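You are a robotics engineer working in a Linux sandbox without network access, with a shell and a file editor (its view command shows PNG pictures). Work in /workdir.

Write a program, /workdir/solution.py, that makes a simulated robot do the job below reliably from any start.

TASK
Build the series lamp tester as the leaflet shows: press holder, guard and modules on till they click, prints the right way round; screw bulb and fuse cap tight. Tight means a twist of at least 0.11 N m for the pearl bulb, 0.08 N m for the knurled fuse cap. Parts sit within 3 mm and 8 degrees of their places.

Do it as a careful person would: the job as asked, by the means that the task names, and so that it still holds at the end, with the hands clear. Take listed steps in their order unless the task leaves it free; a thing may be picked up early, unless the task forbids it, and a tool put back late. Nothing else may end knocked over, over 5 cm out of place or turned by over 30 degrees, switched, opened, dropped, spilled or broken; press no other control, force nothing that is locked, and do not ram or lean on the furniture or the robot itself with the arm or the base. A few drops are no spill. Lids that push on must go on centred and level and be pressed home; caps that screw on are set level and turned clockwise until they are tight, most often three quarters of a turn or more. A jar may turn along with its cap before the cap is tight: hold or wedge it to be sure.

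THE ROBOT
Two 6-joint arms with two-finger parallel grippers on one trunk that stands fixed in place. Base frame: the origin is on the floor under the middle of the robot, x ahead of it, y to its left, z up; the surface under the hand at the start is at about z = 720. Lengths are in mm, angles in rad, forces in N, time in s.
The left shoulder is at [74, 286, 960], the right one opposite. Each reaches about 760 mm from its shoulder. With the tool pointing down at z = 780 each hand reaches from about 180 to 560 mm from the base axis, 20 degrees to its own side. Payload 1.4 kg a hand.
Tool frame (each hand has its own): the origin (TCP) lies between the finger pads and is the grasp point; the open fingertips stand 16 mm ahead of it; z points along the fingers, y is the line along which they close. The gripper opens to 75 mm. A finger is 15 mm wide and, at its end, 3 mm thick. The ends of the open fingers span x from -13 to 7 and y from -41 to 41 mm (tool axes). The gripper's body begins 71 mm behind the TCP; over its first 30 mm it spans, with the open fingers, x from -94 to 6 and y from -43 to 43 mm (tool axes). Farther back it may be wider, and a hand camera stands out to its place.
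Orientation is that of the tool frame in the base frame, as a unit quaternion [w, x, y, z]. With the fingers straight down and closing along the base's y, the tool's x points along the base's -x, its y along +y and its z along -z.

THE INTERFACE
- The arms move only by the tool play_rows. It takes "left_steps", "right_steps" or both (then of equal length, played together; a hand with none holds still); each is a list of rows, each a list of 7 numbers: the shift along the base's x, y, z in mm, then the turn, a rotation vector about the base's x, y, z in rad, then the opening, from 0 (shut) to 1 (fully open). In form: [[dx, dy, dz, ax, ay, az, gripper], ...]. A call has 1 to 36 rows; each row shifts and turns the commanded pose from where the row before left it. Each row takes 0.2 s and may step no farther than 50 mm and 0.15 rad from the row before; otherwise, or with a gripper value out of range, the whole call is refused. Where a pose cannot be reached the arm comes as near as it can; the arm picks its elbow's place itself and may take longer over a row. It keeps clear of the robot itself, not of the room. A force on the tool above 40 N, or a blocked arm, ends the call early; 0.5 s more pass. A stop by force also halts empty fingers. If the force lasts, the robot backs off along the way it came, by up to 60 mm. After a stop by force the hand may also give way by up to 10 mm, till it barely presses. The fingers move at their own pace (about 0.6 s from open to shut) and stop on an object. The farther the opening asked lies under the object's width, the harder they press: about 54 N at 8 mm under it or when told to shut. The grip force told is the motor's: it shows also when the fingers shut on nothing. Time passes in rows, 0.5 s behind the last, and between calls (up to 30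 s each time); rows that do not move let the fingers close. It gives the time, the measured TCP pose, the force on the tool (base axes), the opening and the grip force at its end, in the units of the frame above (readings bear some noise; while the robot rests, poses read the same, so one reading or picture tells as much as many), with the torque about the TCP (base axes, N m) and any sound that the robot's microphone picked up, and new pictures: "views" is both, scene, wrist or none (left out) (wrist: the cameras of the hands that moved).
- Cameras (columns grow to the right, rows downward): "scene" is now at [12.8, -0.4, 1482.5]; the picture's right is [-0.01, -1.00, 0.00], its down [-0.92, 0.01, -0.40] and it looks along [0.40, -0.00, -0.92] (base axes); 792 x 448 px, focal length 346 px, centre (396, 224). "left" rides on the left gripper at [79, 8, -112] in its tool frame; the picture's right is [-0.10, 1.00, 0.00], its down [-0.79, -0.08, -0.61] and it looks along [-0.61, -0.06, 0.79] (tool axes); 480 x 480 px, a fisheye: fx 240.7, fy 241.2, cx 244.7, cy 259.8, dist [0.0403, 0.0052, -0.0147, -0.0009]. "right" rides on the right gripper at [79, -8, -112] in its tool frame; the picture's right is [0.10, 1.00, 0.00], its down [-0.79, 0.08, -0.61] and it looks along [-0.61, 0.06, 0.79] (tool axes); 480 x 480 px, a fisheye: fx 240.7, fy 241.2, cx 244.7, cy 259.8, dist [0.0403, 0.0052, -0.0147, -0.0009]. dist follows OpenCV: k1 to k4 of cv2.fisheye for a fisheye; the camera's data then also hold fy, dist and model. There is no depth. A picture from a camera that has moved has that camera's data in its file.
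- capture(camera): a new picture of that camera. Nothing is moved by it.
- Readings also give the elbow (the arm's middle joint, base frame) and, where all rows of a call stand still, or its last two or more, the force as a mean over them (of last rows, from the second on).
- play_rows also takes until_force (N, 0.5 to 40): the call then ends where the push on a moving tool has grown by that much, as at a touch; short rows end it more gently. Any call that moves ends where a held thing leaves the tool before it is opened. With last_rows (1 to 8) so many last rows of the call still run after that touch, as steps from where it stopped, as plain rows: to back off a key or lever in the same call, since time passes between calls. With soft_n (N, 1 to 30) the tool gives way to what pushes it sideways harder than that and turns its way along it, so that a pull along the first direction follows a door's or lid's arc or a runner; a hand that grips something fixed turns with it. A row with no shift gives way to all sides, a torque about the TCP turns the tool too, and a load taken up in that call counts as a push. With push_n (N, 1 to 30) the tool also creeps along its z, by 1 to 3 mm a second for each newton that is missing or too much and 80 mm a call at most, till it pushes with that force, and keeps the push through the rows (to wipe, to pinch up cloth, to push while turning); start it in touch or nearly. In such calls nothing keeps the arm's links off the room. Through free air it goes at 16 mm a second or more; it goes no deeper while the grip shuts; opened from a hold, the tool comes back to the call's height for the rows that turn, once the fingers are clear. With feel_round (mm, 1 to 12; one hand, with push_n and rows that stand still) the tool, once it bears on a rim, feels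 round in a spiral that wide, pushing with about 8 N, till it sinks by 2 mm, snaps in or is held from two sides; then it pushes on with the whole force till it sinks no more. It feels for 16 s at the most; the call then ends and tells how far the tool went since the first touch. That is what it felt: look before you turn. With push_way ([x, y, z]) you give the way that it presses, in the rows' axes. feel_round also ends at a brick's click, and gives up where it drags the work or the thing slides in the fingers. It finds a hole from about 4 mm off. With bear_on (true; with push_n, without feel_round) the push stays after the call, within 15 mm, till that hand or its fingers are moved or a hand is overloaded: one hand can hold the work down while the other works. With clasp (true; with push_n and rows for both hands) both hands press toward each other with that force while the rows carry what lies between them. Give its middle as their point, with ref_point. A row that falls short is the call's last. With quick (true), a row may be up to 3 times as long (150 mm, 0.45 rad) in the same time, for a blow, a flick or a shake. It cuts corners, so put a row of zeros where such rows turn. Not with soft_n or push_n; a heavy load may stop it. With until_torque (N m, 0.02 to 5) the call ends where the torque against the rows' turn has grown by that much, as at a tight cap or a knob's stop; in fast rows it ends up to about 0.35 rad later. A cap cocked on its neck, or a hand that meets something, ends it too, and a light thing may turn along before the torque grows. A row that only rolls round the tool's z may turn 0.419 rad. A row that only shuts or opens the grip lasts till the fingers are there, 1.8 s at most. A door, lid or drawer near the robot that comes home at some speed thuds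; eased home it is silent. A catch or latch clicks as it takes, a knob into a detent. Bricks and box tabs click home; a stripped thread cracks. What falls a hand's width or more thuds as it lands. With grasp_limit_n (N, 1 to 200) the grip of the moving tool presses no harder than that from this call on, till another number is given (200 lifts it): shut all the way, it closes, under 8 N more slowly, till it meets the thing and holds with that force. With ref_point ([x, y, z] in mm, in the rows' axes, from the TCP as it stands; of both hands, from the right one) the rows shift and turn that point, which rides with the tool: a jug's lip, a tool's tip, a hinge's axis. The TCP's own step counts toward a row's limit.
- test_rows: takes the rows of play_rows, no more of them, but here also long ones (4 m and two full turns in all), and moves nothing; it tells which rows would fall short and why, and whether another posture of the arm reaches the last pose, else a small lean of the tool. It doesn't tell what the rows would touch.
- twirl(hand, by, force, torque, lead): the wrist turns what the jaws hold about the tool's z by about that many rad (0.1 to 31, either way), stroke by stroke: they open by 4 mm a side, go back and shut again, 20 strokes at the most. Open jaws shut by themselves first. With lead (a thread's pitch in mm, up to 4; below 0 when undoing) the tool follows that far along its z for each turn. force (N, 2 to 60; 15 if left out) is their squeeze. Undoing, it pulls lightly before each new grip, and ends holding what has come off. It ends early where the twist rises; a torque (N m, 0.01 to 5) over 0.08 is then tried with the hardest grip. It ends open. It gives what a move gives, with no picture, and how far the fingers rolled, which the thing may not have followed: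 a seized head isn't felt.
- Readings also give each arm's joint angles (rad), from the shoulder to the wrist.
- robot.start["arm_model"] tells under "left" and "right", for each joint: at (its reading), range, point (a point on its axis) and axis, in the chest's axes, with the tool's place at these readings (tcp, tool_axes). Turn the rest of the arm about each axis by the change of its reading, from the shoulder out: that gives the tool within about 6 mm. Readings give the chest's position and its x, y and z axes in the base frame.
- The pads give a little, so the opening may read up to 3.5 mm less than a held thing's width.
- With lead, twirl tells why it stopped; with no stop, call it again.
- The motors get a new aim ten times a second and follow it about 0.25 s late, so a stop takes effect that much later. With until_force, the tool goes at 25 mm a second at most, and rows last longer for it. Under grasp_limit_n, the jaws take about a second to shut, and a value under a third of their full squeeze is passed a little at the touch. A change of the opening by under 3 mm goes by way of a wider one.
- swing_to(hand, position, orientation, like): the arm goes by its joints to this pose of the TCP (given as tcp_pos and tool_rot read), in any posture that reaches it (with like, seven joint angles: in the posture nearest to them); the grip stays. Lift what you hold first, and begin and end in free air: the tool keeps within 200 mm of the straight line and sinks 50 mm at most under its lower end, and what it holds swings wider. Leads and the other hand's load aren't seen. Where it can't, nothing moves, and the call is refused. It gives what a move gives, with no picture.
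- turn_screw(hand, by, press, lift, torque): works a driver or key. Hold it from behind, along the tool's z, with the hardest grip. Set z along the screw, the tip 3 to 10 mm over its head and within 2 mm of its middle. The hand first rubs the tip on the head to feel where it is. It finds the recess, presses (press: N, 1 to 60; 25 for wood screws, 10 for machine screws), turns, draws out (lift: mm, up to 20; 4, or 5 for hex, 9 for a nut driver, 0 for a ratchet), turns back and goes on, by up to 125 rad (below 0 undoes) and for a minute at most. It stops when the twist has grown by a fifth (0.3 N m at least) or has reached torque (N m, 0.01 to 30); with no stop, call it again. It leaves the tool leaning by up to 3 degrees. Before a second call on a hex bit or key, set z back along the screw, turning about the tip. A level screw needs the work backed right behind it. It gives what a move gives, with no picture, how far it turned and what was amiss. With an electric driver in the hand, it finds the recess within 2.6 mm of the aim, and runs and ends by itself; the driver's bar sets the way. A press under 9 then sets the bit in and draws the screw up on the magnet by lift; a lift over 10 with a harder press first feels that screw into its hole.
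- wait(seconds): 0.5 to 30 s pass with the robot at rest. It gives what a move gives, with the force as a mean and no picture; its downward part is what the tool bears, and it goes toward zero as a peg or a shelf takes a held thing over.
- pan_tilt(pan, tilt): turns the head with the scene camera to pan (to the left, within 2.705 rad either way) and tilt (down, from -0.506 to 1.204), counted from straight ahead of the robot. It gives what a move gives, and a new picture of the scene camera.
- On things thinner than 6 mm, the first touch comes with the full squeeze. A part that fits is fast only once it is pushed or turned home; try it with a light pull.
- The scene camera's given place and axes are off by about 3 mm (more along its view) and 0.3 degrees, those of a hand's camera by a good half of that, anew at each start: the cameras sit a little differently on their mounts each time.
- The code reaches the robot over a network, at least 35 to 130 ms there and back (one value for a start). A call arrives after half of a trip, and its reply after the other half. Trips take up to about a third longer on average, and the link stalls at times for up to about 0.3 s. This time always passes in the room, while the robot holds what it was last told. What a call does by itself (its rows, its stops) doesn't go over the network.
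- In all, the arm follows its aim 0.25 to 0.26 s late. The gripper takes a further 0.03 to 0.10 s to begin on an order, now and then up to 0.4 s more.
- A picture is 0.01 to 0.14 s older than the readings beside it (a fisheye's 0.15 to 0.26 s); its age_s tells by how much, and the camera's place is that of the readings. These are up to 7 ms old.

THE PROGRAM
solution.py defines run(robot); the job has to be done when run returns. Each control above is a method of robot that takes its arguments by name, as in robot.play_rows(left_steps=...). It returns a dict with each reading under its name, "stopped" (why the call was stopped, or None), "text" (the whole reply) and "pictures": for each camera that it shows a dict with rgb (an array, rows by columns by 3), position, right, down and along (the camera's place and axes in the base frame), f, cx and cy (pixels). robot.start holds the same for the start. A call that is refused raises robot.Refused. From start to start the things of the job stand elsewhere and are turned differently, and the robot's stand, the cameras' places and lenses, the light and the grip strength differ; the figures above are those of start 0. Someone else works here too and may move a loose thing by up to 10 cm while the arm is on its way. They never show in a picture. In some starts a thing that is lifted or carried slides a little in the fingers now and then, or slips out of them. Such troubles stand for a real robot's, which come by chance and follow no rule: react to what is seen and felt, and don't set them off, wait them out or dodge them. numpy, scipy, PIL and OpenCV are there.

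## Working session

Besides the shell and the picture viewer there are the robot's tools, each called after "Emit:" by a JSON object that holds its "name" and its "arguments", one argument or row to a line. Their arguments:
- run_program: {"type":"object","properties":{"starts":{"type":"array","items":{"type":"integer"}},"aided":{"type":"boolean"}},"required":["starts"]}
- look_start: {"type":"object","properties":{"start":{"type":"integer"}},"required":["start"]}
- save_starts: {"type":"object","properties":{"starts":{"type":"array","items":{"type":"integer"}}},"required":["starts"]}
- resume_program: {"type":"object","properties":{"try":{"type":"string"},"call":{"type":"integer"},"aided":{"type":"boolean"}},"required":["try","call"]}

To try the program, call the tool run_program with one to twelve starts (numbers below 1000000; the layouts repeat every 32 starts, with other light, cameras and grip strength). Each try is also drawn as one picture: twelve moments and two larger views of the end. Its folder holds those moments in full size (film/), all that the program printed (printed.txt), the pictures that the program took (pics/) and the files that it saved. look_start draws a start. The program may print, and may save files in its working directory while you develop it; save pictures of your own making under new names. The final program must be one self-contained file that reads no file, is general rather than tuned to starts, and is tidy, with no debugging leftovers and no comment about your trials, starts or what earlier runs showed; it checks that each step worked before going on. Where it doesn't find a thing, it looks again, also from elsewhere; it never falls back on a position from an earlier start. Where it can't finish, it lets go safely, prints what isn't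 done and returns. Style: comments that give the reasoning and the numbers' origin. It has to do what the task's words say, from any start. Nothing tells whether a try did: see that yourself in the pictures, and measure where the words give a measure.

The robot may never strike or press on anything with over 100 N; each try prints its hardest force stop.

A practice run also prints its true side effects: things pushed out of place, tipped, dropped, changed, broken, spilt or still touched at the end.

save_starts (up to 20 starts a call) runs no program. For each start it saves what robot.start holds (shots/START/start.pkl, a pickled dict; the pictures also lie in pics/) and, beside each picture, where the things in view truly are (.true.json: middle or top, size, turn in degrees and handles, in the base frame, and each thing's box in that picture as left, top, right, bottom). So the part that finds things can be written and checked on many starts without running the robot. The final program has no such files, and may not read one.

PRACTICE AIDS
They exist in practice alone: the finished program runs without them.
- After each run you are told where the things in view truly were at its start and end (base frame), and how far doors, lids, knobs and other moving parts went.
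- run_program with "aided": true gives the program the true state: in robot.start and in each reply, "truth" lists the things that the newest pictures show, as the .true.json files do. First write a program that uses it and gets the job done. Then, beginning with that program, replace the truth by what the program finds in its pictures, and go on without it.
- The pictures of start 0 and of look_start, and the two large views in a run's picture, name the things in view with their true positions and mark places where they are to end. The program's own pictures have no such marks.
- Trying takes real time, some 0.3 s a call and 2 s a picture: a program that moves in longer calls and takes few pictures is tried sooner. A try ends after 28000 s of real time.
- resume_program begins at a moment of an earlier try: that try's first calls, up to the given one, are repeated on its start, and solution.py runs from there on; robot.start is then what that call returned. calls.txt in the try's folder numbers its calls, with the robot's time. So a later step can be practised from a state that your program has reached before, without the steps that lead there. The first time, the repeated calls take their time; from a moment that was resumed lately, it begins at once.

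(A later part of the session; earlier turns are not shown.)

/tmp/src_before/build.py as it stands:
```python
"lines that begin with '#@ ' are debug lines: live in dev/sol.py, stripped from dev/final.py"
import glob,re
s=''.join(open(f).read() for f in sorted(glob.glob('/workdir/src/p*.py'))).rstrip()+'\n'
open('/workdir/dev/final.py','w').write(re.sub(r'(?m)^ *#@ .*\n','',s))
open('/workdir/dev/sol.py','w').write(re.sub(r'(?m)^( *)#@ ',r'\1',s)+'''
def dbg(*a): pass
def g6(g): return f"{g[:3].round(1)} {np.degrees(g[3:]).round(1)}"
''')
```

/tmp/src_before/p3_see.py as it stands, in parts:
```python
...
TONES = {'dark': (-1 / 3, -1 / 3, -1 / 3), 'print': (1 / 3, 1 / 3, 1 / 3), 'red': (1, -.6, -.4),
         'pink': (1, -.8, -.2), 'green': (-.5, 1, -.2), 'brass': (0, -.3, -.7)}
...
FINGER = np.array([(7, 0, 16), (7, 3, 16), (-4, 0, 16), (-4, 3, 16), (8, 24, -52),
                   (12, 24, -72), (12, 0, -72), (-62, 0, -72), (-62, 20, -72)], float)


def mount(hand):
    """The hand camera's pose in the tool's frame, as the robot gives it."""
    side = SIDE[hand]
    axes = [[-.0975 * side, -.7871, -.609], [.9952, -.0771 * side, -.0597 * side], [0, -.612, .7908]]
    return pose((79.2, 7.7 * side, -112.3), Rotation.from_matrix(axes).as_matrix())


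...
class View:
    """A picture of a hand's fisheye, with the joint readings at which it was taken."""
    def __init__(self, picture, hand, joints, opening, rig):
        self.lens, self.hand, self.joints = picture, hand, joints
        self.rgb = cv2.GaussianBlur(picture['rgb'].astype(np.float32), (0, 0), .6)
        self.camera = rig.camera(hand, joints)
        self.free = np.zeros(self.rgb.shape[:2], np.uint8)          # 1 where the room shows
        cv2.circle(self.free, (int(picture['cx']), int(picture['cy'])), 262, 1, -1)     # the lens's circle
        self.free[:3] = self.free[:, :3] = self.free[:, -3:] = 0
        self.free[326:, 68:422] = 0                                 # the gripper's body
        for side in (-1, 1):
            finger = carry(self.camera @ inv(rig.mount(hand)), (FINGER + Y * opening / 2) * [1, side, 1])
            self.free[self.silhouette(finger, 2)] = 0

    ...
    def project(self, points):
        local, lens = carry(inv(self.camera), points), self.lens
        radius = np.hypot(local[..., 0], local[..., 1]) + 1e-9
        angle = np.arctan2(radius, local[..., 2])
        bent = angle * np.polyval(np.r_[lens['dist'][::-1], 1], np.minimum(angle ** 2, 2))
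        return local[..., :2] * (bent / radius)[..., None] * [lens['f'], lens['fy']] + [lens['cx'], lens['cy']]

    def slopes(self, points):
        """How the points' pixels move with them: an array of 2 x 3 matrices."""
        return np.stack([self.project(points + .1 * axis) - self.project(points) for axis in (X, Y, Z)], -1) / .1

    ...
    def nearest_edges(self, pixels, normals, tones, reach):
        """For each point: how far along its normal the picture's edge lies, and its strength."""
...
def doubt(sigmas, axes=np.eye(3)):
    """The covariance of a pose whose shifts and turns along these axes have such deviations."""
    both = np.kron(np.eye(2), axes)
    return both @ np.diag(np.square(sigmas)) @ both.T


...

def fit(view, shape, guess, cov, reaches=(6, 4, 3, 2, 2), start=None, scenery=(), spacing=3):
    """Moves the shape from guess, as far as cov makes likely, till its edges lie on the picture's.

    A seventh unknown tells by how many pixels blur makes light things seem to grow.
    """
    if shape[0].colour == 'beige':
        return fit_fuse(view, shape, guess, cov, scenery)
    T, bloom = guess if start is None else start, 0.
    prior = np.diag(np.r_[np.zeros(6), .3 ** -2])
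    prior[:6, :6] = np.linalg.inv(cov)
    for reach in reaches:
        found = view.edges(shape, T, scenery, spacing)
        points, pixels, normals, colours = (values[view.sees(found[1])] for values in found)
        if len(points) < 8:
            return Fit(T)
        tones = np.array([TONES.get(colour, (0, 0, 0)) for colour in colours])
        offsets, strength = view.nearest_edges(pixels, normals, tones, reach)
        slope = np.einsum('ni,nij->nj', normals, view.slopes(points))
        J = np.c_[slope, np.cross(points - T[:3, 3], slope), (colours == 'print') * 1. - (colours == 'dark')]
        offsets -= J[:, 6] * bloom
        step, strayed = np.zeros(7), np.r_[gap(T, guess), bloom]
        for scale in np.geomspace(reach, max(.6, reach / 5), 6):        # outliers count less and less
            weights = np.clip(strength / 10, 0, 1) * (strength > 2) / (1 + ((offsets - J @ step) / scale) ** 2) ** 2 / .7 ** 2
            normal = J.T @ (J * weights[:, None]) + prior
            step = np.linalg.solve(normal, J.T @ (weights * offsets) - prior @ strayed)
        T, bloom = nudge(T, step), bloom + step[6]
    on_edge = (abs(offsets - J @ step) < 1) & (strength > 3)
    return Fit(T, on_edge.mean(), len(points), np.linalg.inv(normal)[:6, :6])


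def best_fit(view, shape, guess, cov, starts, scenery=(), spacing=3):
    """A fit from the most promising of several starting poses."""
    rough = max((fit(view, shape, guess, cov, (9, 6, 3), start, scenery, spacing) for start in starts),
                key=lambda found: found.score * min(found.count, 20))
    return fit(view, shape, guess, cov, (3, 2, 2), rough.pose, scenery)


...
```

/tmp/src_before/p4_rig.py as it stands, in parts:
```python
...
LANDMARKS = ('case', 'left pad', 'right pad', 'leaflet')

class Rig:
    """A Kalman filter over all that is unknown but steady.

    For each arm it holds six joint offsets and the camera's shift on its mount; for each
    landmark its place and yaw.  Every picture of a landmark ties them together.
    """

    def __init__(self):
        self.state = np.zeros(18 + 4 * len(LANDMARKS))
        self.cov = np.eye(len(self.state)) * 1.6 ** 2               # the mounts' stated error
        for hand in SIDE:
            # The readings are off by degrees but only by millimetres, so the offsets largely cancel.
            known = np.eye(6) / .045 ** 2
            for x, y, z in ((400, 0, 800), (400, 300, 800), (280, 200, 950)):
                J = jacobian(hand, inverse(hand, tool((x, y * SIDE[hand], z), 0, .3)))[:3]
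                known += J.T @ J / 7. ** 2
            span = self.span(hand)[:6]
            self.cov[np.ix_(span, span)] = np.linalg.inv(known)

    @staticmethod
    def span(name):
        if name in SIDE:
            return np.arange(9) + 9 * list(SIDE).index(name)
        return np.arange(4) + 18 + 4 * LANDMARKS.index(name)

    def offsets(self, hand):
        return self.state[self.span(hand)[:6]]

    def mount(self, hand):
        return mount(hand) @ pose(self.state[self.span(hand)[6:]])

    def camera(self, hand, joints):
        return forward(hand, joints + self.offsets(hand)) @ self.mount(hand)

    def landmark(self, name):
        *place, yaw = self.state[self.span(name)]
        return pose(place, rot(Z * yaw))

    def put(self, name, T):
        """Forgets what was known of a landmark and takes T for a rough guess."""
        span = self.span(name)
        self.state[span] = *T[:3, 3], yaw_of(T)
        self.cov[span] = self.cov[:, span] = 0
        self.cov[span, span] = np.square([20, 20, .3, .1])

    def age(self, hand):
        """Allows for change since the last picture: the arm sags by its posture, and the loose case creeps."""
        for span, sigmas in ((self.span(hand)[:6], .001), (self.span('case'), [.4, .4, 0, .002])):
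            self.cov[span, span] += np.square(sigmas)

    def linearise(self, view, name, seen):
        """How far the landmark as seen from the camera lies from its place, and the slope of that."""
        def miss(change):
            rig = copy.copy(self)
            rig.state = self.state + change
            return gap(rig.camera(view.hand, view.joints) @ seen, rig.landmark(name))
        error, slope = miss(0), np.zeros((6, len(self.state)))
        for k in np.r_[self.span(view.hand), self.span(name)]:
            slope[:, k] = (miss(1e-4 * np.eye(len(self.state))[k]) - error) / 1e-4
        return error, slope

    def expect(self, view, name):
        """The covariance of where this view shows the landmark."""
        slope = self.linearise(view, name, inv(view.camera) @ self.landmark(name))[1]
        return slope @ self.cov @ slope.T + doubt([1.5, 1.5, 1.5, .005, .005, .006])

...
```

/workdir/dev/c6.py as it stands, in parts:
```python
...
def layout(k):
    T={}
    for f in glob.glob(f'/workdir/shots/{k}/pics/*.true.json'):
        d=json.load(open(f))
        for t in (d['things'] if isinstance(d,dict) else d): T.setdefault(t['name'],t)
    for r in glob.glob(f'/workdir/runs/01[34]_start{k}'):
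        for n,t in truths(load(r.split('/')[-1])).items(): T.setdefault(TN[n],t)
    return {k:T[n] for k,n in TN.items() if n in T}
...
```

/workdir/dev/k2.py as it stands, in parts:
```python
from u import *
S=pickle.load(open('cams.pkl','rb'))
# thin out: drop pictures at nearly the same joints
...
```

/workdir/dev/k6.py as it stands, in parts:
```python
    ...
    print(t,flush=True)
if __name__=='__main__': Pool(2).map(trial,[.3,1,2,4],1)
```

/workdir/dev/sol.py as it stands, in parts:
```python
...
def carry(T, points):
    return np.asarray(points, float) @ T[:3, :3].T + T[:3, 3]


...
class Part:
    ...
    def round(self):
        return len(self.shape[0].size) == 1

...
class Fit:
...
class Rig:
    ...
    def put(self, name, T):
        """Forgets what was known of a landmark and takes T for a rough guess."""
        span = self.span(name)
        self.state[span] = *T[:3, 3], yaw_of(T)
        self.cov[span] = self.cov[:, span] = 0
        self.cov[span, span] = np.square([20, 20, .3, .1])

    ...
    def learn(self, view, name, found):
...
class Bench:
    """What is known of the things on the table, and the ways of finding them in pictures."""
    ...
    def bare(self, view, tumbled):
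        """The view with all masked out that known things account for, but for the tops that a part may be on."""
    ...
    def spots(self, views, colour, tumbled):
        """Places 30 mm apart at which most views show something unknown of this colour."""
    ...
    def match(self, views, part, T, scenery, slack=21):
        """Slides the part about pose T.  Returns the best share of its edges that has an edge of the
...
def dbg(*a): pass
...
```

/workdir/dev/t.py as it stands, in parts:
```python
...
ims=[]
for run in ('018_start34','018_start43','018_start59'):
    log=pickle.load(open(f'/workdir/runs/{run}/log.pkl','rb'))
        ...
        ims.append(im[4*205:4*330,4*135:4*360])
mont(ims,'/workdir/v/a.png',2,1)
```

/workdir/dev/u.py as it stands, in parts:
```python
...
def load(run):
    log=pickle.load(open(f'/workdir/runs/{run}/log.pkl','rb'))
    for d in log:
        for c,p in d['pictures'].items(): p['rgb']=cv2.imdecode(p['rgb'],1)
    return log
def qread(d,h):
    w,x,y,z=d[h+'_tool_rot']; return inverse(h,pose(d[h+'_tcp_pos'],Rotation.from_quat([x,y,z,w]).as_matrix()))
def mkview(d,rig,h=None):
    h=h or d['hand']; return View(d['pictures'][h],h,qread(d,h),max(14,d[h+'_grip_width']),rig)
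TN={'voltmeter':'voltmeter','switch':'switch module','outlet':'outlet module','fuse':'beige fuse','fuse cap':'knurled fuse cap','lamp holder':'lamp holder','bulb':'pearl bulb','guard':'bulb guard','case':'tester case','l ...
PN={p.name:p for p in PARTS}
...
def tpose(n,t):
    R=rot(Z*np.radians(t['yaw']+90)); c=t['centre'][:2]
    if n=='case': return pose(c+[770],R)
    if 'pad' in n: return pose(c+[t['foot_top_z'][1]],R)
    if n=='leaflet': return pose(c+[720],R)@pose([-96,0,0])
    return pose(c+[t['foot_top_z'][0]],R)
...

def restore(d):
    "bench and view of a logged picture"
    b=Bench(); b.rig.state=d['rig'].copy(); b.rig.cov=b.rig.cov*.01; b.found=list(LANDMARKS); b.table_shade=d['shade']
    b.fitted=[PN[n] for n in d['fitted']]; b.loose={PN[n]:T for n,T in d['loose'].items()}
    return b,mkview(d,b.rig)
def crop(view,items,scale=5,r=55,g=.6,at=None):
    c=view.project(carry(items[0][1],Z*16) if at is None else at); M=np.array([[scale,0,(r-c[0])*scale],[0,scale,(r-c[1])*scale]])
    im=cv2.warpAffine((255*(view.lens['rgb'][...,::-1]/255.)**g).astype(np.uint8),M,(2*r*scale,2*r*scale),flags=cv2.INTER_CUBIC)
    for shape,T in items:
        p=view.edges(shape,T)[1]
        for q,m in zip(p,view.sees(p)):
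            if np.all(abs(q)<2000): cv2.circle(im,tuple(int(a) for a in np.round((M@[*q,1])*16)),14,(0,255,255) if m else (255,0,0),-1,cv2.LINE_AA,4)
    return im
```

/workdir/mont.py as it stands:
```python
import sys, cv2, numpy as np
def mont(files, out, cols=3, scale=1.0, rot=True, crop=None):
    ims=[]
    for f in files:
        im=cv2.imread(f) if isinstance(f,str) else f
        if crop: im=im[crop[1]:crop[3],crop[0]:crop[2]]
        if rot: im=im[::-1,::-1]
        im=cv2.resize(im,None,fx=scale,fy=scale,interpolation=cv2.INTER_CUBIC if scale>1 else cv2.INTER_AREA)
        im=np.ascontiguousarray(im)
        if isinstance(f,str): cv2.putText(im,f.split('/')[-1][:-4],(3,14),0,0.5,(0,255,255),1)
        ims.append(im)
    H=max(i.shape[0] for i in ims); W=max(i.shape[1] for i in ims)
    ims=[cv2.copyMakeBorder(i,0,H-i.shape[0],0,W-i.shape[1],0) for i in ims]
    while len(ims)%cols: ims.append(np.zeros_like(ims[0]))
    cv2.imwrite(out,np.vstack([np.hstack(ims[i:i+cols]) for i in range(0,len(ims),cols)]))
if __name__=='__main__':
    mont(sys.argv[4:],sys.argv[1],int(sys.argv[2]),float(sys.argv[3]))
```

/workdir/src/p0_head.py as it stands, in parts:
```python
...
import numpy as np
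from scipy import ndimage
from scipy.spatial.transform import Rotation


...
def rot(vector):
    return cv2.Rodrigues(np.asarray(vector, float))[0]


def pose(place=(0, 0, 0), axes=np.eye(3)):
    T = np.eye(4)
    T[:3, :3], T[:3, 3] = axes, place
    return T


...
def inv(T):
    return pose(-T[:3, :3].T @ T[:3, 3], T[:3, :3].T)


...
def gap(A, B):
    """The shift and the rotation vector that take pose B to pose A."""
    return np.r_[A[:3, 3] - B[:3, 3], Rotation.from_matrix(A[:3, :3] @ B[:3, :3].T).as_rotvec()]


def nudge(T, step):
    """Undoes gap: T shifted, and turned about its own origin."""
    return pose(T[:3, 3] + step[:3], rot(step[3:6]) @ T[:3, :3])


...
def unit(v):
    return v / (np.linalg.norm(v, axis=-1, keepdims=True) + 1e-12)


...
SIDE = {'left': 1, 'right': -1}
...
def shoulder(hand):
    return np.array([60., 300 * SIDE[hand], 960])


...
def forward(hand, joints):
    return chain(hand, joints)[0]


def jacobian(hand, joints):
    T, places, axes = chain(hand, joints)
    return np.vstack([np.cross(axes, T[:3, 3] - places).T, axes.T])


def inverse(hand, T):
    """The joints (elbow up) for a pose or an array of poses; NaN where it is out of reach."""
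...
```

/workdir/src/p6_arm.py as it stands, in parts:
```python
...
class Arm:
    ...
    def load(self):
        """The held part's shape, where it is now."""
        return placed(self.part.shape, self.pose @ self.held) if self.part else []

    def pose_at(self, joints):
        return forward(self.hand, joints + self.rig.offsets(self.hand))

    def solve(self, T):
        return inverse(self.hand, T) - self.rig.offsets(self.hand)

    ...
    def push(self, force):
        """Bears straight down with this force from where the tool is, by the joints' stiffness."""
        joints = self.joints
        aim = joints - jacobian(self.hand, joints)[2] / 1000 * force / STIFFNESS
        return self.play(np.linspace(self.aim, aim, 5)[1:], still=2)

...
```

```bash
cd /workdir && cp -r src /workdir/dev/src_018 && python3 - <<'E'
import re
p='/workdir/src/p4_rig.py'; s=open(p).read()
a=s.index('class Rig:'); b=s.index('    def landmark(self, name):')
s=s[:a]+'''class Rig:
    """A Kalman filter over all that is unknown but steady.  Every picture of a landmark ties it together."""

    # An arm's errors: its six joints' offsets, its shoulder's shift and tilt, and its gripper's shift.
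    # Their means and deviations were measured on the arms.
    USUAL = [0, .016, 0, 0, 0, 0, 0, 0, -5.8, .002, -.018, -.5, .4, -4.7]
    SPREAD = [.012, .012, .015, .045, .04, .045, 20, 8, 4, .003, .006, .6, .6, 1.3]

    def __init__(self):
        self.mounts = {hand: mount(hand) for hand in SIDE}
        self.state = np.r_[self.USUAL, self.USUAL, np.zeros(4 * len(LANDMARKS))]    # landmarks: place and yaw
        self.cov = np.eye(len(self.state))
        for hand in SIDE:
            # The errors cancel at the TCP to some 1.5 mm when the hand is straight ahead of its shoulder.
            joints, span = inverse(hand, tool((430, 300 * SIDE[hand], 920))), self.span(hand)
            J = self.slope(lambda rig: rig.tool(hand, joints)[:3, 3], span)[:, span]
            self.cov[np.ix_(span, span)] = np.linalg.inv(np.diag(np.power(self.SPREAD, -2.)) + J.T @ J / 1.5 ** 2)

    @staticmethod
    def span(name):
        if name in SIDE:
            return np.arange(14) + 14 * list(SIDE).index(name)
        return np.arange(4) + 28 + 4 * LANDMARKS.index(name)

    def slope(self, function, span):
        """How a function of the rig changes with this span of its state."""
        value, rig = function(self), copy.copy(self)
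        slope = np.zeros((len(value), len(self.state)))
        for k in span:
            rig.state = self.state + 1e-4 * (np.arange(len(self.state)) == k)
            slope[:, k] = (function(rig) - value) / 1e-4
        return slope

    def errors(self, hand):
        """The joints' offsets, and the poses that stand before and behind the ideal arm."""
        offsets, shift, tilt, gripper_shift = np.split(self.state[self.span(hand)], [6, 9, 11])
        return offsets, pose(shoulder(hand) + shift, rot([*tilt, 0])) @ pose(-shoulder(hand)), pose(gripper_shift)

    def tool(self, hand, joints):
        """Where the tool truly is at these readings."""
        offsets, before, behind = self.errors(hand)
        return before @ forward(hand, joints + offsets) @ behind

    def solve(self, hand, T):
        """The readings at which the tool truly is at a pose, or at each of an array of poses."""
        offsets, before, behind = self.errors(hand)
        return inverse(hand, inv(before) @ T @ inv(behind)) - offsets

    def camera(self, hand, joints):
        return self.tool(hand, joints) @ self.mounts[hand]

'''+s[b:]
a=s.index('        def miss(change):'); b=s.index('    def expect(self')
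s=s[:a]+'''        def miss(rig):
            return gap(rig.camera(view.hand, view.joints) @ seen, rig.landmark(name))
        return miss(self), self.slope(miss, np.r_[self.span(view.hand), self.span(name)])

'''+s[b:]
s=s.replace("doubt([1.5, 1.5, 1.5, .005, .005, .006])","doubt([1.5, 1.5, 1.5, .005, .005, .006])")
open(p,'w').write(s)

p='/workdir/src/p6_arm.py'; s=open(p).read()
s=s.replace("return forward(self.hand, joints + self.rig.offsets(self.hand))","return self.rig.tool(self.hand, joints)")
s=s.replace("return inverse(self.hand, T) - self.rig.offsets(self.hand)","return self.rig.solve(self.hand, T)")
s=s.replace("jacobian(self.hand, joints)[2] / 1000","jacobian(self.hand, joints + self.rig.errors(self.hand)[0])[2] / 1000")
open(p,'w').write(s)

p='/workdir/src/p3_see.py'; s=open(p).read()
s=s.replace("inv(rig.mount(hand))","inv(rig.mounts[hand])")
s=s.replace('''                   (12, 24, -72), (12, 0, -72), (-62, 0, -72), (-62, 20, -72)], float)
''','''                   (12, 24, -72), (12, 0, -72), (-62, 0, -72), (-62, 20, -72)], float)
# Likewise the ends of its two edges that stand out best in the hand's own camera: the inner and the outer one.
FINGER_EDGES = np.array([[(-7, -.3, 12), (-32, .62, -17)], [(7, 2.65, 13), (7, 5.66, -4)]])
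''')
s=s.replace('''def best_fit(view''','''def fit_mount(view, opening):
    """The camera's true pose on the tool, from where the open fingers' edges show.  It is some 1.5 mm off the given one."""
    view, found = copy.copy(view), np.zeros(4)          # its shift, and the pixels by which blur thins the fingers
    view.free = np.ones_like(view.free)
    sides = np.array([[1, 1, 1], [1, -1, 1]])[:, None, None]
    points = (np.linspace(FINGER_EDGES[:, 0], FINGER_EDGES[:, 1], 12, axis=1) + Y * opening / 2) * sides
    outward = np.array([-Y, Y])[:, None] * sides
    for reach in (8, 4, 2):
        view.camera = mount(view.hand) @ pose(found[:3])
        pixels = view.project(points)
        normals = unit(np.gradient(pixels, axis=2)[..., ::-1] * [-1, 1])
        normals *= np.sign(np.sum(normals * (view.project(points + outward) - pixels), -1, keepdims=True))
        pixels, normals = pixels.reshape(-1, 2), normals.reshape(-1, 2)
        offsets, strength = view.nearest_edges(pixels, normals, np.tile(TONES['dark'], (len(pixels), 1)), reach)
        slope = np.einsum('ni,nij->nj', normals, view.slopes(points.reshape(-1, 3))) @ view.camera[:3, :3]
        J = -np.c_[slope, np.ones(len(slope))]
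        found += robust_step(J, offsets + found[3], strength, reach, np.diag([2, 2, 2, .3]) ** 2, found)[0]
    return mount(view.hand) @ pose(found[:3])


def best_fit(view''')
a=s.index("        step, strayed = np.zeros(7)"); b=s.index("        T, bloom = nudge(T, step)")
s=s[:a]+"        step, left = robust_step(J, offsets, strength, reach, prior, np.r_[gap(T, guess), bloom])\n"+s[b:]
s=s.replace('''    prior = np.diag(np.r_[np.zeros(6), .3 ** -2])
    prior[:6, :6] = np.linalg.inv(cov)
''','''    prior = block_diag(cov, .3 ** 2)
''').replace("len(points), np.linalg.inv(normal)[:6, :6])","len(points), left[:6, :6])")
s=s.replace('''def fit(view, shape''','''def robust_step(J, offsets, strength, reach, cov, strayed):
    """The change of some unknowns that best takes edge points by their offsets, and its covariance.

    The unknowns have strayed so far from a guess with covariance cov.  A clear edge is good to 0.7 pixels.
    """
    step, prior = np.zeros_like(strayed), np.linalg.inv(cov)
    for scale in np.geomspace(reach, max(.6, reach / 5), 6):        # outliers count less and less
        weights = np.clip(strength / 10, 0, 1) * (strength > 2) / (1 + ((offsets - J @ step) / scale) ** 2) ** 2 / .7 ** 2
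        left = np.linalg.inv(J.T @ (J * weights[:, None]) + prior)
        step = left @ (J.T @ (weights * offsets) - prior @ strayed)
    return step, left


def fit(view, shape''')
open(p,'w').write(s)
p='/workdir/src/p0_head.py'; s=open(p).read()
s=s.replace("from scipy import ndimage\n","from scipy import ndimage\nfrom scipy.linalg import block_diag\n")
open(p,'w').write(s)
E
python3 src/build.py && cd dev && export OPENBLAS_NUM_THREADS=1 && cat > k8.py <<'E'
from u import *
MO=pickle.load(open('mounts.pkl','rb')); M=[]
for k in range(32):
    st=pickle.load(open(f'/workdir/shots/{k}/start.pkl','rb'))
    for h in SIDE:
        v=View(st['pictures'][h],h,qread(st,h),st[h+'_grip_width'],Rig()); m=(inv(mount(h))@fit_mount(v,st[h+'_grip_width']))[:3,3]; M.append(m)
        ref=[x[:3] for (r,hh),x in MO.items() if hh==h and r.endswith(f'_start{k}')]
        if ref: print(k,h,round(st[h+'_grip_width'],1),m,(m-ref[0]))
print(np.mean(M,0),np.std(M,0),np.abs(M).max(0))
E
timeout 300 python3 k8.py
```

```text
0 left 75.1 [-0.96  0.86  0.02] [0.03 0.01 0.01]
0 right 74.8 [-1.13  1.74  2.29] [-0.   -0.06  0.09]
1 left 75.1 [ 0.91  0.69 -0.54] [ 0.03 -0.05  0.27]
1 right 75.1 [1.64 1.07 3.58] [ 0.02 -0.12  0.16]
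2 left 75.1 [ 0.24 -0.83 -0.25] [-0.   -0.06  0.08]
2 right 75.2 [-0.3   1.02 -0.09] [ 0.01 -0.01 -0.01]
3 left 75.0 [ 0.87  0.14 -3.85] [-0.03 -0.02  0.04]
3 right 74.7 [ 0.31  0.28 -2.24] [ 0.    0.1  -0.04]
4 left 74.9 [-1.85 -0.57  1.37] [ 0.01 -0.09  0.16]
4 right 75.0 [ 0.62 -0.5  -1.88] [ 0.    0.01 -0.04]
9 left 74.8 [ 1.14 -0.3   0.59] [-0.01 -0.06  0.11]
9 right 75.1 [ 0.6  -1.52 -0.35] [-0.01  0.02 -0.06]
14 left 74.9 [-0.   -1.39 -1.23] [ 0.    0.03 -0.01]
14 right 75.0 [ 1.4   0.1  -0.05] [ 0.   -0.03  0.08]
16 left 75.0 [-0.48 -2.47 -1.4 ] [ 0.03 -0.04  0.23]
16 right 75.1 [ 1.96 -0.38  0.31] [-0.04 -0.08  0.2 ]
17 left 74.8 [1.55 0.22 0.  ] [-0.01  0.02 -0.14]
17 right 74.9 [ 2.1   0.74 -1.47] [-0.02  0.18 -0.2 ]
20 left 74.8 [-0.64 -1.34 -0.73] [-0.01 -0.02  0.05]
20 right 75.1 [-1.31  1.06 -0.23] [-0.06  0.13 -0.15]
25 left 75.1 [1.57 0.01 4.51] [ 0.02 -0.22  0.31]
25 right 75.0 [-0.53 -0.67  0.86] [ 0.02 -0.09  0.06]
27 left 74.9 [ 0.67 -0.54 -0.38] [-0.03 -0.03  0.01]
27 right 75.1 [0.44 1.22 0.2 ] [-0.    0.02 -0.  ]
29 left 75.1 [-0.4   0.36  0.13] [-0.01  0.02  0.  ]
29 right 75.1 [-1.4  -1.22 -1.44] [-0.04 -0.    0.12]
31 left 75.0 [ 1.08 -0.89 -2.51] [-0.02 -0.03  0.04]
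31 right 75.0 [-1.66 -0.62 -0.31] [ 0.03 -0.15  0.16]
[ 0.21 -0.16  0.21] [0.97 0.91 1.5 ] [2.1  2.47 4.51]
```

```bash
cd /workdir/dev && export OPENBLAS_NUM_THREADS=1 && cat > k9.py <<'E'
"sequential prediction of the case views"
from u import *
from multiprocessing import Pool
from types import SimpleNamespace as NS
S=pickle.load(open('cams.pkl','rb')); MO=pickle.load(open('mounts.pkl','rb'))
def go(a):
    age,nz,cr=a; E=[]; N=[]; A=[]; M=[]
    for run in sorted({s['run'] for s in S}):
        if (run,'left') not in MO: continue
        rig=Rig(); rig.mounts={h:mount(h)@pose(MO[run,h][:3]) for h in SIDE}; D=[s for s in S if s['run']==run]; rig.put('case',pose([5,-5,0])@D[0]['C']); seenq={h:[] for h in SIDE}
        for s in D:
            h=s['hand']; sp=rig.span(h)[:6]; rig.cov[sp,sp]+=age**2; sp=rig.span('case'); rig.cov[sp,sp]+=np.square([cr,cr,0,cr/200])
            v=NS(hand=h,joints=s['q'],camera=rig.camera(h,s['q'])); T=v.camera@s['seen']; e=gap(T,rig.landmark('case'))
            if len(seenq[h])>=2:
                new=min(abs(q-s['q']).max() for q in seenq[h])>.15; E.append(e); N.append(new); M.append(e@np.linalg.inv(rig.expect(v,'case'))@e)
            noise=s['cov']+doubt([.7,.7,.7,.002,.002,.004])*(nz**2-1)
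            rig.learn(v,'case',Fit(T,cov=noise)); seenq[h].append(s['q'])
            if len(seenq[h])>2: A.append(gap(v.camera@s['seen'],rig.landmark('case')))
    E=np.array(E); N=np.array(N); A=np.array(A)
    print(a,'new',N.sum(),np.sqrt((E[N]**2).mean(0))*[1,1,1,57,57,57],'max',abs(E[N]).max(0)[:3],'all',np.sqrt((E**2).mean(0))[:3],'after',np.sqrt((A**2).mean(0))[:3],'mahal',np.mean(M).round(1),np.max(M).round(1),flush=True)
if __name__=='__main__': Pool(2).map(go,[(.001,1,.4),(.0003,1,.4),(.0003,1,.1),(0,1,.1),(.0003,1.5,.1),(.0006,1,.2)],1)
E
timeout 550 python3 k9.py
```

```text
(0.001, 1, 0.4) new 202 [1.2  1.4  0.99 0.23 0.27 0.18] max [3.19 4.73 4.13] all [0.95 1.06 0.73] after [0.29 0.35 0.33] mahal 1.5 15.6
(0.0003, 1, 0.4) new 202 [1.17 1.38 0.91 0.22 0.26 0.17] max [4.25 4.89 4.19] all [0.9  1.02 0.68] after [0.39 0.48 0.47] mahal 1.7 18.1
(0.0003, 1, 0.1) new 202 [1.11 1.3  0.91 0.22 0.27 0.17] max [4.02 4.92 4.19] all [0.86 0.97 0.68] after [0.5  0.61 0.47] mahal 1.7 18.6
(0, 1, 0.1) new 202 [1.13 1.31 0.89 0.22 0.27 0.16] max [4.39 4.94 4.19] all [0.85 0.97 0.68] after [0.57 0.69 0.55] mahal 1.9 19.5
(0.0003, 1.5, 0.1) new 202 [1.08 1.27 0.91 0.22 0.26 0.17] max [3.72 4.57 4.57] all [0.85 0.96 0.69] after [0.57 0.67 0.51] mahal 1.6 17.9
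(0.0006, 1, 0.2) new 202 [1.15 1.34 0.95 0.23 0.26 0.17] max [3.53 4.85 4.16] all [0.89 1.   0.7 ] after [0.4  0.48 0.4 ] mahal 1.6 17.2
```

```bash
cd /workdir/dev && export OPENBLAS_NUM_THREADS=1 && cat > t1.py <<'E'
from u import *
import json
for k in range(32):
    T={}
    for f in glob.glob(f'/workdir/shots/{k}/pics/*.true.json'):
        j=json.load(open(f)); j=j if isinstance(j,list) else j.get('things',j)
        for t in j: T[t['name']]=t
    g=lambda n:T.get(TN[n],{}).get('yaw',np.nan)
    print(k,[round((g(n)-g('case')+180)%360-180) if np.isfinite(g(n)-g('case')) else None for n in('right pad','voltmeter','switch','outlet')],end=' | ')
print(); print(T.get('outlet module'))
ims=[]
for run in ('018_start46','018_start32','018_start34','018_start51'):
    log=pickle.load(open(f'/workdir/runs/{run}/log.pkl','rb'))
    for want in ('fetch','let'):
        for d in log:
            h=d['hand']
            if h and h in d['pictures'] and len(d['fitted'])==2 and 'outlet' in d['loose'] and d['tag']==('fetch' if want=='fetch' else 'check'):
                d=dict(d,pictures={h:dict(d['pictures'][h],rgb=cv2.imdecode(d['pictures'][h]['rgb'],1))})
                v=mkview(d,Rig()); 
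                r=d['rig']; i=9*list(SIDE).index(h); v.camera=forward(h,v.joints+r[i:i+6])@mount(h)@pose(r[i+6:i+9])
                ims.append(crop(v,[],scale=3,r=65,g=1.2,at=carry(d['loose']['outlet'],Z*30))); break
mont(ims,'/workdir/v/a.png',4)
E
timeout 300 python3 t1.py
```

```text
0 [None, 131, -3, -3] | 1 [6, 6, 6, 6] | 2 [6, 6, 6, 6] | 3 [-15, -15, -15, -15] | 4 [-12, -12, -12, -12] | 5 [-13, -13, -13, -13] | 6 [1, 1, 1, 1] | 7 [0, -161, 0, 0] | 8 [1, -93, 1, 1] | 9 [None, -10, -10, -10] | 10 [2, 2, 2, 46] | 11 [None, 108, None, 0] | 12 [1, 1, 1, 1] | 13 [None, None, None, None] | 14 [-3, 159, -3, -3] | 15 [None, 138, -14, -14] | 16 [0, 0, 0, 55] | 17 [9, 9, 9, 9] | 18 [0, -47, 0, 0] | 19 [-22, 171, -22, -22] | 20 [1, -133, 1, 1] | 21 [-7, 27, -7, -7] | 22 [None, None, None, None] | 23 [0, 0, 0, 0] | 24 [-2, 144, -2, 92] | 25 [3, -65, 3, 3] | 26 [-9, -9, -9, -9] | 27 [None, None, None, None] | 28 [0, 0, 0, 0] | 29 [4, 4, 4, 4] | 30 [-2, -84, -2, -2] | 31 [-15, -15, -15, -15] | 
{'name': 'outlet module', 'centre': [424.0, -238.0, 751.0], 'size': [50.0, 29.0, 31.0], 'yaw': -105.0, 'tilt': 0, 'foot_top_z': [736.0, 767.0], 'box': [61, 248, 87, 266]}
```

View /workdir/v/a.png

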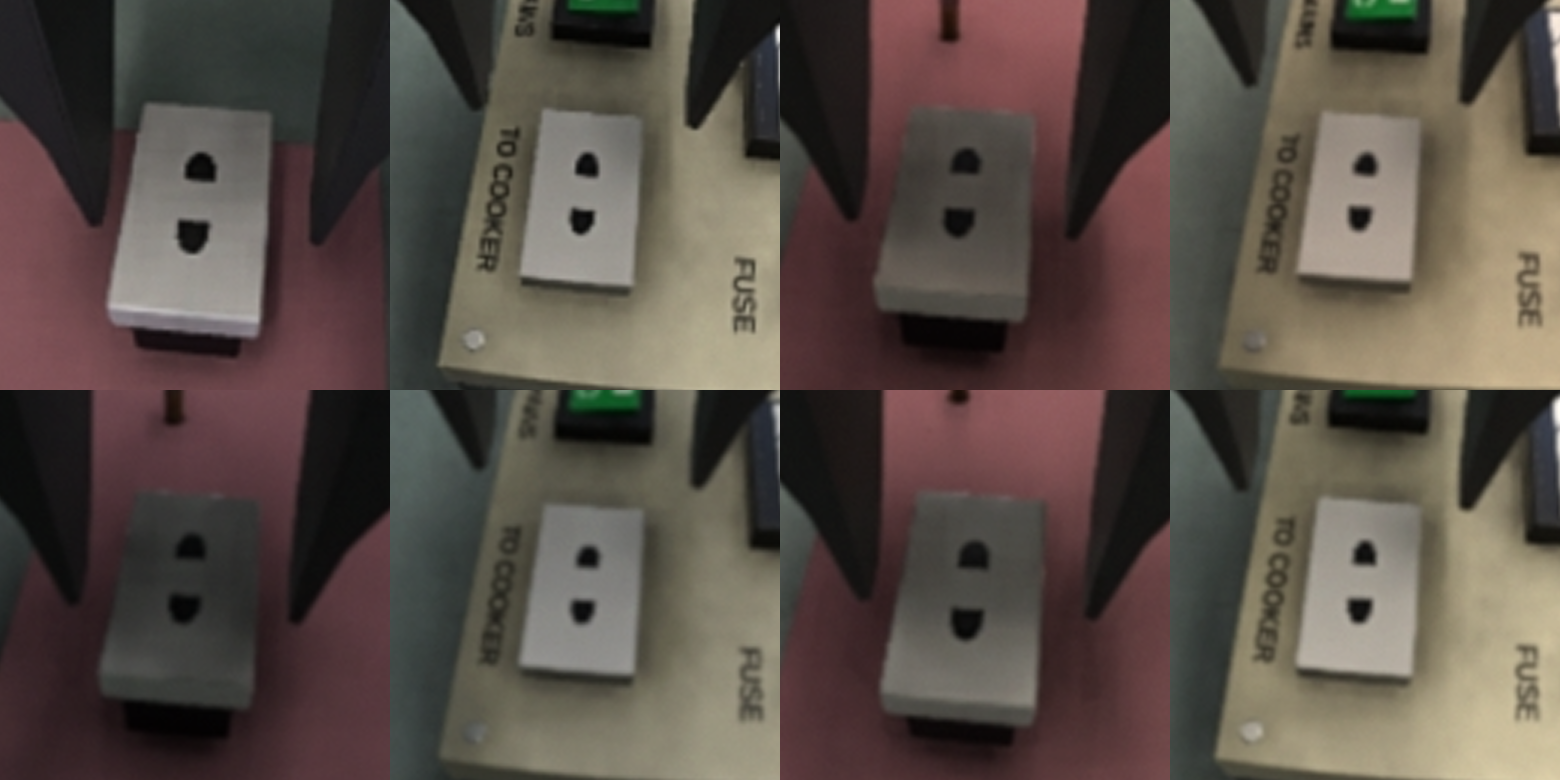

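```bash
cd /workdir/dev && export OPENBLAS_NUM_THREADS=1 && cat > t2.py <<'E'
from u import *
import re
for path in sorted(glob.glob('/workdir/runs/018_*')):
    log=pickle.load(open(path+'/log.pkl','rb')); L=open(path+'/dbg.txt').read().split('\n'); last={}
    for l in L:
        m=re.match(r'(\d+) t\d+ went +\[([^\]]*)\]',l)
        if m: last[int(m[1])]=np.array(m[2].split(),float)
    o=[]
    for k,g in last.items():
        d=log[k]; h=d['hand']; e=log[k+1]
        if e['tag']=='' and h in d['held']:
            zs=[g[2]+x[h+'_tcp_pos'][2]-d[h+'_tcp_pos'][2] for x in log[k:k+5] if x is d or x['tag'] in('','press_home')]
            o.append(f"{d['held'][h][0][-6:]} {np.round(zs).astype(int)}")
    print(path[-7:],*o)
E
timeout 300 python3 t2.py; grep -h " at " ../runs/018*/dbg.txt | awk '{n=$4; s=$5; if ($5 !~ /\//) {n=$4"_"$5; s=$6}; a[n]=a[n]" "s} END{for(k in a) print k,a[k]}'; grep -h " close " ../runs/018*/dbg.txt | awk '{n=$4; s=$5; if ($5 !~ /^0/) {n=$4"_"$5; s=$6}; a[n]=a[n]" "s} END{for(k in a) print k,a[k]}'
```

```text
start32 tmeter [13  0 -2] switch [15  7  5  2 -4] outlet [15 10  6  1 -4] fuse [13  0] se cap [8 4] holder [ 8  1 -1 -3 -5] bulb [15  7]
start34 tmeter [ 9 -1] switch [13  6  5 -3] outlet [15  9  6  1 -3] fuse [14  0] se cap [9 4] holder [7 1 0] bulb [16 10]
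start41 tmeter [12  3 -3] switch [16  8  5  1 -6]
start43 tmeter [16  1 -2] switch [14  8  5 -2] outlet [15  8  5 -2] fuse [13  0] se cap [8 5] holder [13 12 11  9  8]
start45 tmeter [12  0] switch [14  7  5  2 -4] outlet [15  7  5 -2] fuse [13  0] se cap [7 6] holder [ 4  0 -2] bulb [15 11]
start46 tmeter [15  1] switch [13  7  6 -2] outlet [14  7  5 -2] fuse [12  0]
start51 tmeter [12 -2] switch [14  7  4 -3 -7] outlet [12  6  4 -3] fuse [11  0] se cap [8 3] holder [10  1 -2] bulb [18 10]
start59 tmeter [14  1] switch [14  8  5 -2] outlet [15  7  6 -1] fuse [12  1] se cap [7 6]
guard  0.74/250 0.75/186 0.75/267 0.80/238
fuse_cap  0.69/70 0.95/55 0.64/75 0.88/59 0.00/0 0.00/0 0.00/0 0.00/0 0.00/0 0.00/0 0.00/0 0.00/0 0.70/20 0.77/75
switch  0.84/176 0.73/180 0.78/178 0.85/176 0.90/178 0.89/178 0.86/176 0.85/163
bulb  0.62/128 0.66/125 0.72/130 0.83/106
lamp_holder  0.84/234 0.39/203 0.22/231 0.22/223 0.68/216 0.18/223 0.34/226 0.80/227 0.44/219 0.62/217 0.80/243 0.80/258 0.88/225
outlet  0.97/174 0.95/190 0.12/207 0.57/207 0.42/191 0.39/201 0.46/201 0.99/207 0.97/186 0.98/186 0.95/186 0.96/188
fuse  1.00/50 1.00/50 1.00/50 1.00/50 1.00/50 1.00/50 1.00/50
voltmeter  0.83/294 0.90/281 0.91/281 0.77/307 0.87/264 0.80/307 0.94/243 0.91/245 0.96/198 0.89/277 0.90/279 0.92/245
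guard  0.38 0.48 0.31 0.47
fuse_cap  0.20 0.45 0.16 0.16 0.20 0.55 0.21 0.26 0.27 0.26 0.19 0.27 0.21 0.21 0.36 0.41 0.09 0.09 0.08 0.13 0.08 0.10 0.13 0.14 0.09 0.09
switch  0.21 0.30 0.30 0.25 0.37 0.33 0.37 0.30
bulb  0.22 0.45 0.20 0.61
lamp_holder  0.40 0.27 0.40 0.43 0.32 0.49 0.28 0.43 0.30 0.34 0.11 0.11 0.35 0.29 0.36
outlet  0.44 0.29 0.37 0.26 0.22 0.23 0.24 0.10 0.29 0.00 0.13 0.10 0.10 0.34 0.30 0.29 0.26 0.35
fuse  0.27 0.36 0.34 0.41 0.36 0.33 0.39
voltmeter  0.18 0.32 0.35 0.18 0.21 0.32 0.34 0.34 0.41 0.31 0.46 0.26
```

```bash
cd /workdir
python3 - <<'E'
p='/workdir/dev/u.py'; s=open(p).read()
a=s.index('def restore(d):'); b=s.index('def crop(')
s=s[:a]+'''class OldRig(Rig):
    def __init__(s,old):
        super().__init__(); s.old=old; s.state[28:]=old[18:]; s.mounts={h:mount(h)@pose(old[9*i+6:9*i+9]) for i,h in enumerate(SIDE)}
        for i in (0,1): s.state[14*i:14*i+14]=np.r_[old[9*i:9*i+6],np.zeros(8)]
def restore(d):
    "bench and view of a logged picture"
    b=Bench()
    if len(d['rig'])==34: b.rig=OldRig(d['rig'])
    else: b.rig.state=d['rig'].copy(); b.rig.mounts=d['mounts']
    b.rig.cov=b.rig.cov*.01; b.found=list(d.get('found',LANDMARKS)); b.table_shade=d['shade']
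    b.fitted=[PN[n] for n in d['fitted']]; b.loose={PN[n]:T for n,T in d['loose'].items()}
    return b,mkview(d,b.rig)
def raw(run): return pickle.load(open(f'/workdir/runs/{run}/log.pkl','rb'))
def dec(d): return dict(d,pictures={h:dict(p,rgb=cv2.imdecode(p['rgb'],1)) for h,p in d['pictures'].items()})
'''+s[b:]
open(p,'w').write(s)
E
cd dev && export OPENBLAS_NUM_THREADS=1 && cat > t3.py <<'E'
"dataset of close looks"
from u import *
D=[]
for path in sorted(glob.glob('/workdir/runs/01[68]_*')):
    run=path.split('/')[-1]; log=raw(run); tr={}
    for k,(d,e) in enumerate(zip(log,log[1:])):
        tr.update({t['name']:t for t in d.get('truth') or []})
        if d['tag']=='approach' and d['pictures'] and not (e['tag']=='approach' and e['pictures']):
            D.append(dict(d,run=run,k=k,rig=e['rig'],truth=dict(tr),seen=[t['name'] for t in d['truth']]))
pickle.dump(D,open('close.pkl','wb')); print(len(D))
E
timeout 300 python3 t3.py; grep -v "^   \[" ../runs/018_start41/dbg.txt | grep -i "outlet" | cut -c1-170 | head -40
```

```text
96
20 t39 survey outlet 0.26 | err [1.2 0.1 0. ] yaw 180 tilt 0/0
84 t219 close outlet 0.37 reach 40 | err [-0.6 -0.8  1.8] yaw 180 tilt 0/0
87 t225 at outlet 0.12/207 moved [ 2.3 -1.2  2.4] [-0.1  0.   0.5] arm off [-1.4  0.5  0. ] [-0.1 -0.3 -0.4] | err [-80.3 -23.    4.3] yaw 175 tilt 0/0
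the outlet is not between the fingers; looking again
106 t263 survey outlet 0.17 | err [-21.6 226.   44.4] yaw 9 tilt 82/0
108 t298 close outlet 0.26 reach 40 | err [-29.  226.6  43.5] yaw 11 tilt 82/0
111 t317 at outlet 0.57/207 moved [-0.5 -0.9  4.5] [ 0.8 -0.  -1.5] arm off [2.7 2.  0.8] [-0.7 -0.8  1.7] | err [-29.5 225.7  48. ] yaw 15 tilt 82/0
the outlet slipped out of the fingers; looking again
135 t362 survey outlet 0.22 | err [-20.9 225.3  44.5] yaw 6 tilt 82/0
137 t398 close outlet 0.22 reach 40 | err [-29.9 227.3  48.2] yaw -150 tilt 97/0
140 t415 at outlet 0.42/191 moved [ 1.2 -0.8 -3.2] [-0.3  0.4  1.7] arm off [-1.7  1.1  2.4] [ 0.4 -0.3 -1.6] | err [-28.8 226.5  45. ] yaw -148 tilt 97/0
the outlet is not between the fingers; looking again
160 t454 survey outlet 0.23 | err [-20.4 229.   43.1] yaw 5 tilt 82/0
162 t489 close outlet 0.23 reach 40 | err [-30.6 228.1  45.1] yaw -171 tilt 82/0
165 t503 at outlet 0.39/201 moved [0.  0.2 1.7] [ 0.2 -0.   1.2] arm off [0.4 0.2 1.6] [-0.1 -0.5 -0.9] | err [-30.5 228.2  46.8] yaw -169 tilt 82/0
the outlet is not between the fingers; looking again
185 t542 survey outlet 0.17 | err [-65. 185.  14.] yaw 5 tilt 0/0
187 t577 check outlet 0.35/113 merit 0.17 [ 0.2  0.4 20.2] [-0.  0. -0.] | true [  65. -185.  -12.] yaw -5 tilt 0
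the outlet is not in its mouth; looking again
208 t617 survey outlet 0.23 | err [-21.9 229.   44. ] yaw 2 tilt 75/0
211 t652 close outlet 0.24 reach 40 | err [-30.4 228.3  45.5] yaw -172 tilt 82/0
214 t664 at outlet 0.46/201 moved [ 0.9 -0.7  1.3] [0.2 0.1 2.2] arm off [0.3 0.9 2. ] [-0.1 -0.6 -2.1] | err [-29.5 227.7  46.8] yaw -168 tilt 82/0
the outlet is not between the fingers; looking again
234 t704 survey outlet 0.21 | err [-272.7  295.     5.4] yaw 158 tilt 83/0
236 t739 close outlet 0.10 reach 40 | err [-295.7  314.5    5.6] yaw 86 tilt 82/0
236 t739 close outlet 0.29 reach 140 | err [-287.   408.8    5.2] yaw -27 tilt 75/0
239 t766 close outlet 0.00 reach 40 | true [  65. -185.  -12.] yaw -5 tilt 0
239 t766 close outlet 0.13 reach 140 | err [-381.8  316.1    5.8] yaw 93 tilt 80/0
the outlet is not where it was; looking again
259 t813 survey outlet 0.24 | err [-271.7  293.6    5.8] yaw 162 tilt 82/0
262 t848 close outlet 0.10 reach 40 | err [-275.7  320.6    7. ] yaw -57 tilt 87/0
262 t848 close outlet 0.10 reach 140 | err [-275.7  320.6    7. ] yaw -57 tilt 87/0
the outlet is not where it was; looking again
not done: outlet, fuse, fuse cap, lamp holder, bulb, guard
```

```bash
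cd /workdir/dev && export OPENBLAS_NUM_THREADS=1 && cat > t4.py <<'E'
from u import *
def surveys(run):
    "the surveys of a log: bench after it, views, truth"
    log=raw(run); tr={}; out=[]; cur=[]
    for k,(d,e) in enumerate(zip(log,log[1:])):
        tr.update({t['name']:t for t in d.get('truth') or []})
        if d['tag']=='survey' and d['pictures'] and not e['pictures']: cur.append(d)
        if len(cur)==8 and (e['tag']!='survey' or e['cpu']-d['cpu']>5):
            b,_=restore(dec(dict(cur[0],**{n:e[n] for n in('rig','shade','loose','fitted','found') if n in e})))
            out.append((k,b,[mkview(dec(c),b.rig) for c in cur],dict(tr))); cur=[]
    return out
if __name__=='__main__':
    k,b,views,tr=surveys('018_start41')[1]; print(k)
    D=b.rig.landmark('case')@inv(tpose('case',tr['tester case'])); T=D@tpose('outlet',tr['outlet module']); p=PN['outlet']; del b.loose[p]
    print(T[:3,3],b.rig.landmark('right pad')[:3,3]); print([s for s in b.spots(views,'dark',False) if np.hypot(*(s-T[:3,3])[:2])<60])
    ims=[crop(v,[(p.shape,T)],scale=4,r=50) for v in views[4:]]
    for v in views[4:]:
        w=copy.copy(v); w.lens=dict(v.lens,rgb=v.lens['rgb']*(.4+.6*b.bare(v,False).free[...,None])); ims.append(crop(w,[],scale=4,r=50,at=carry(T,Z*16)))
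    mont(ims,'/workdir/v/a.png',4)
E
timeout 300 python3 t4.py
```

```text
106
[ 637.07 -462.39  736.04] [ 604.14 -449.61  735.87]
[array([ 613.5 , -496.5 ,  735.87]), array([ 613.5 , -466.5 ,  735.87]), array([ 643.5 , -496.5 ,  735.87]), array([ 643.5 , -466.5 ,  735.87]), array([ 643.5 , -436.5 ,  735.87])]
```

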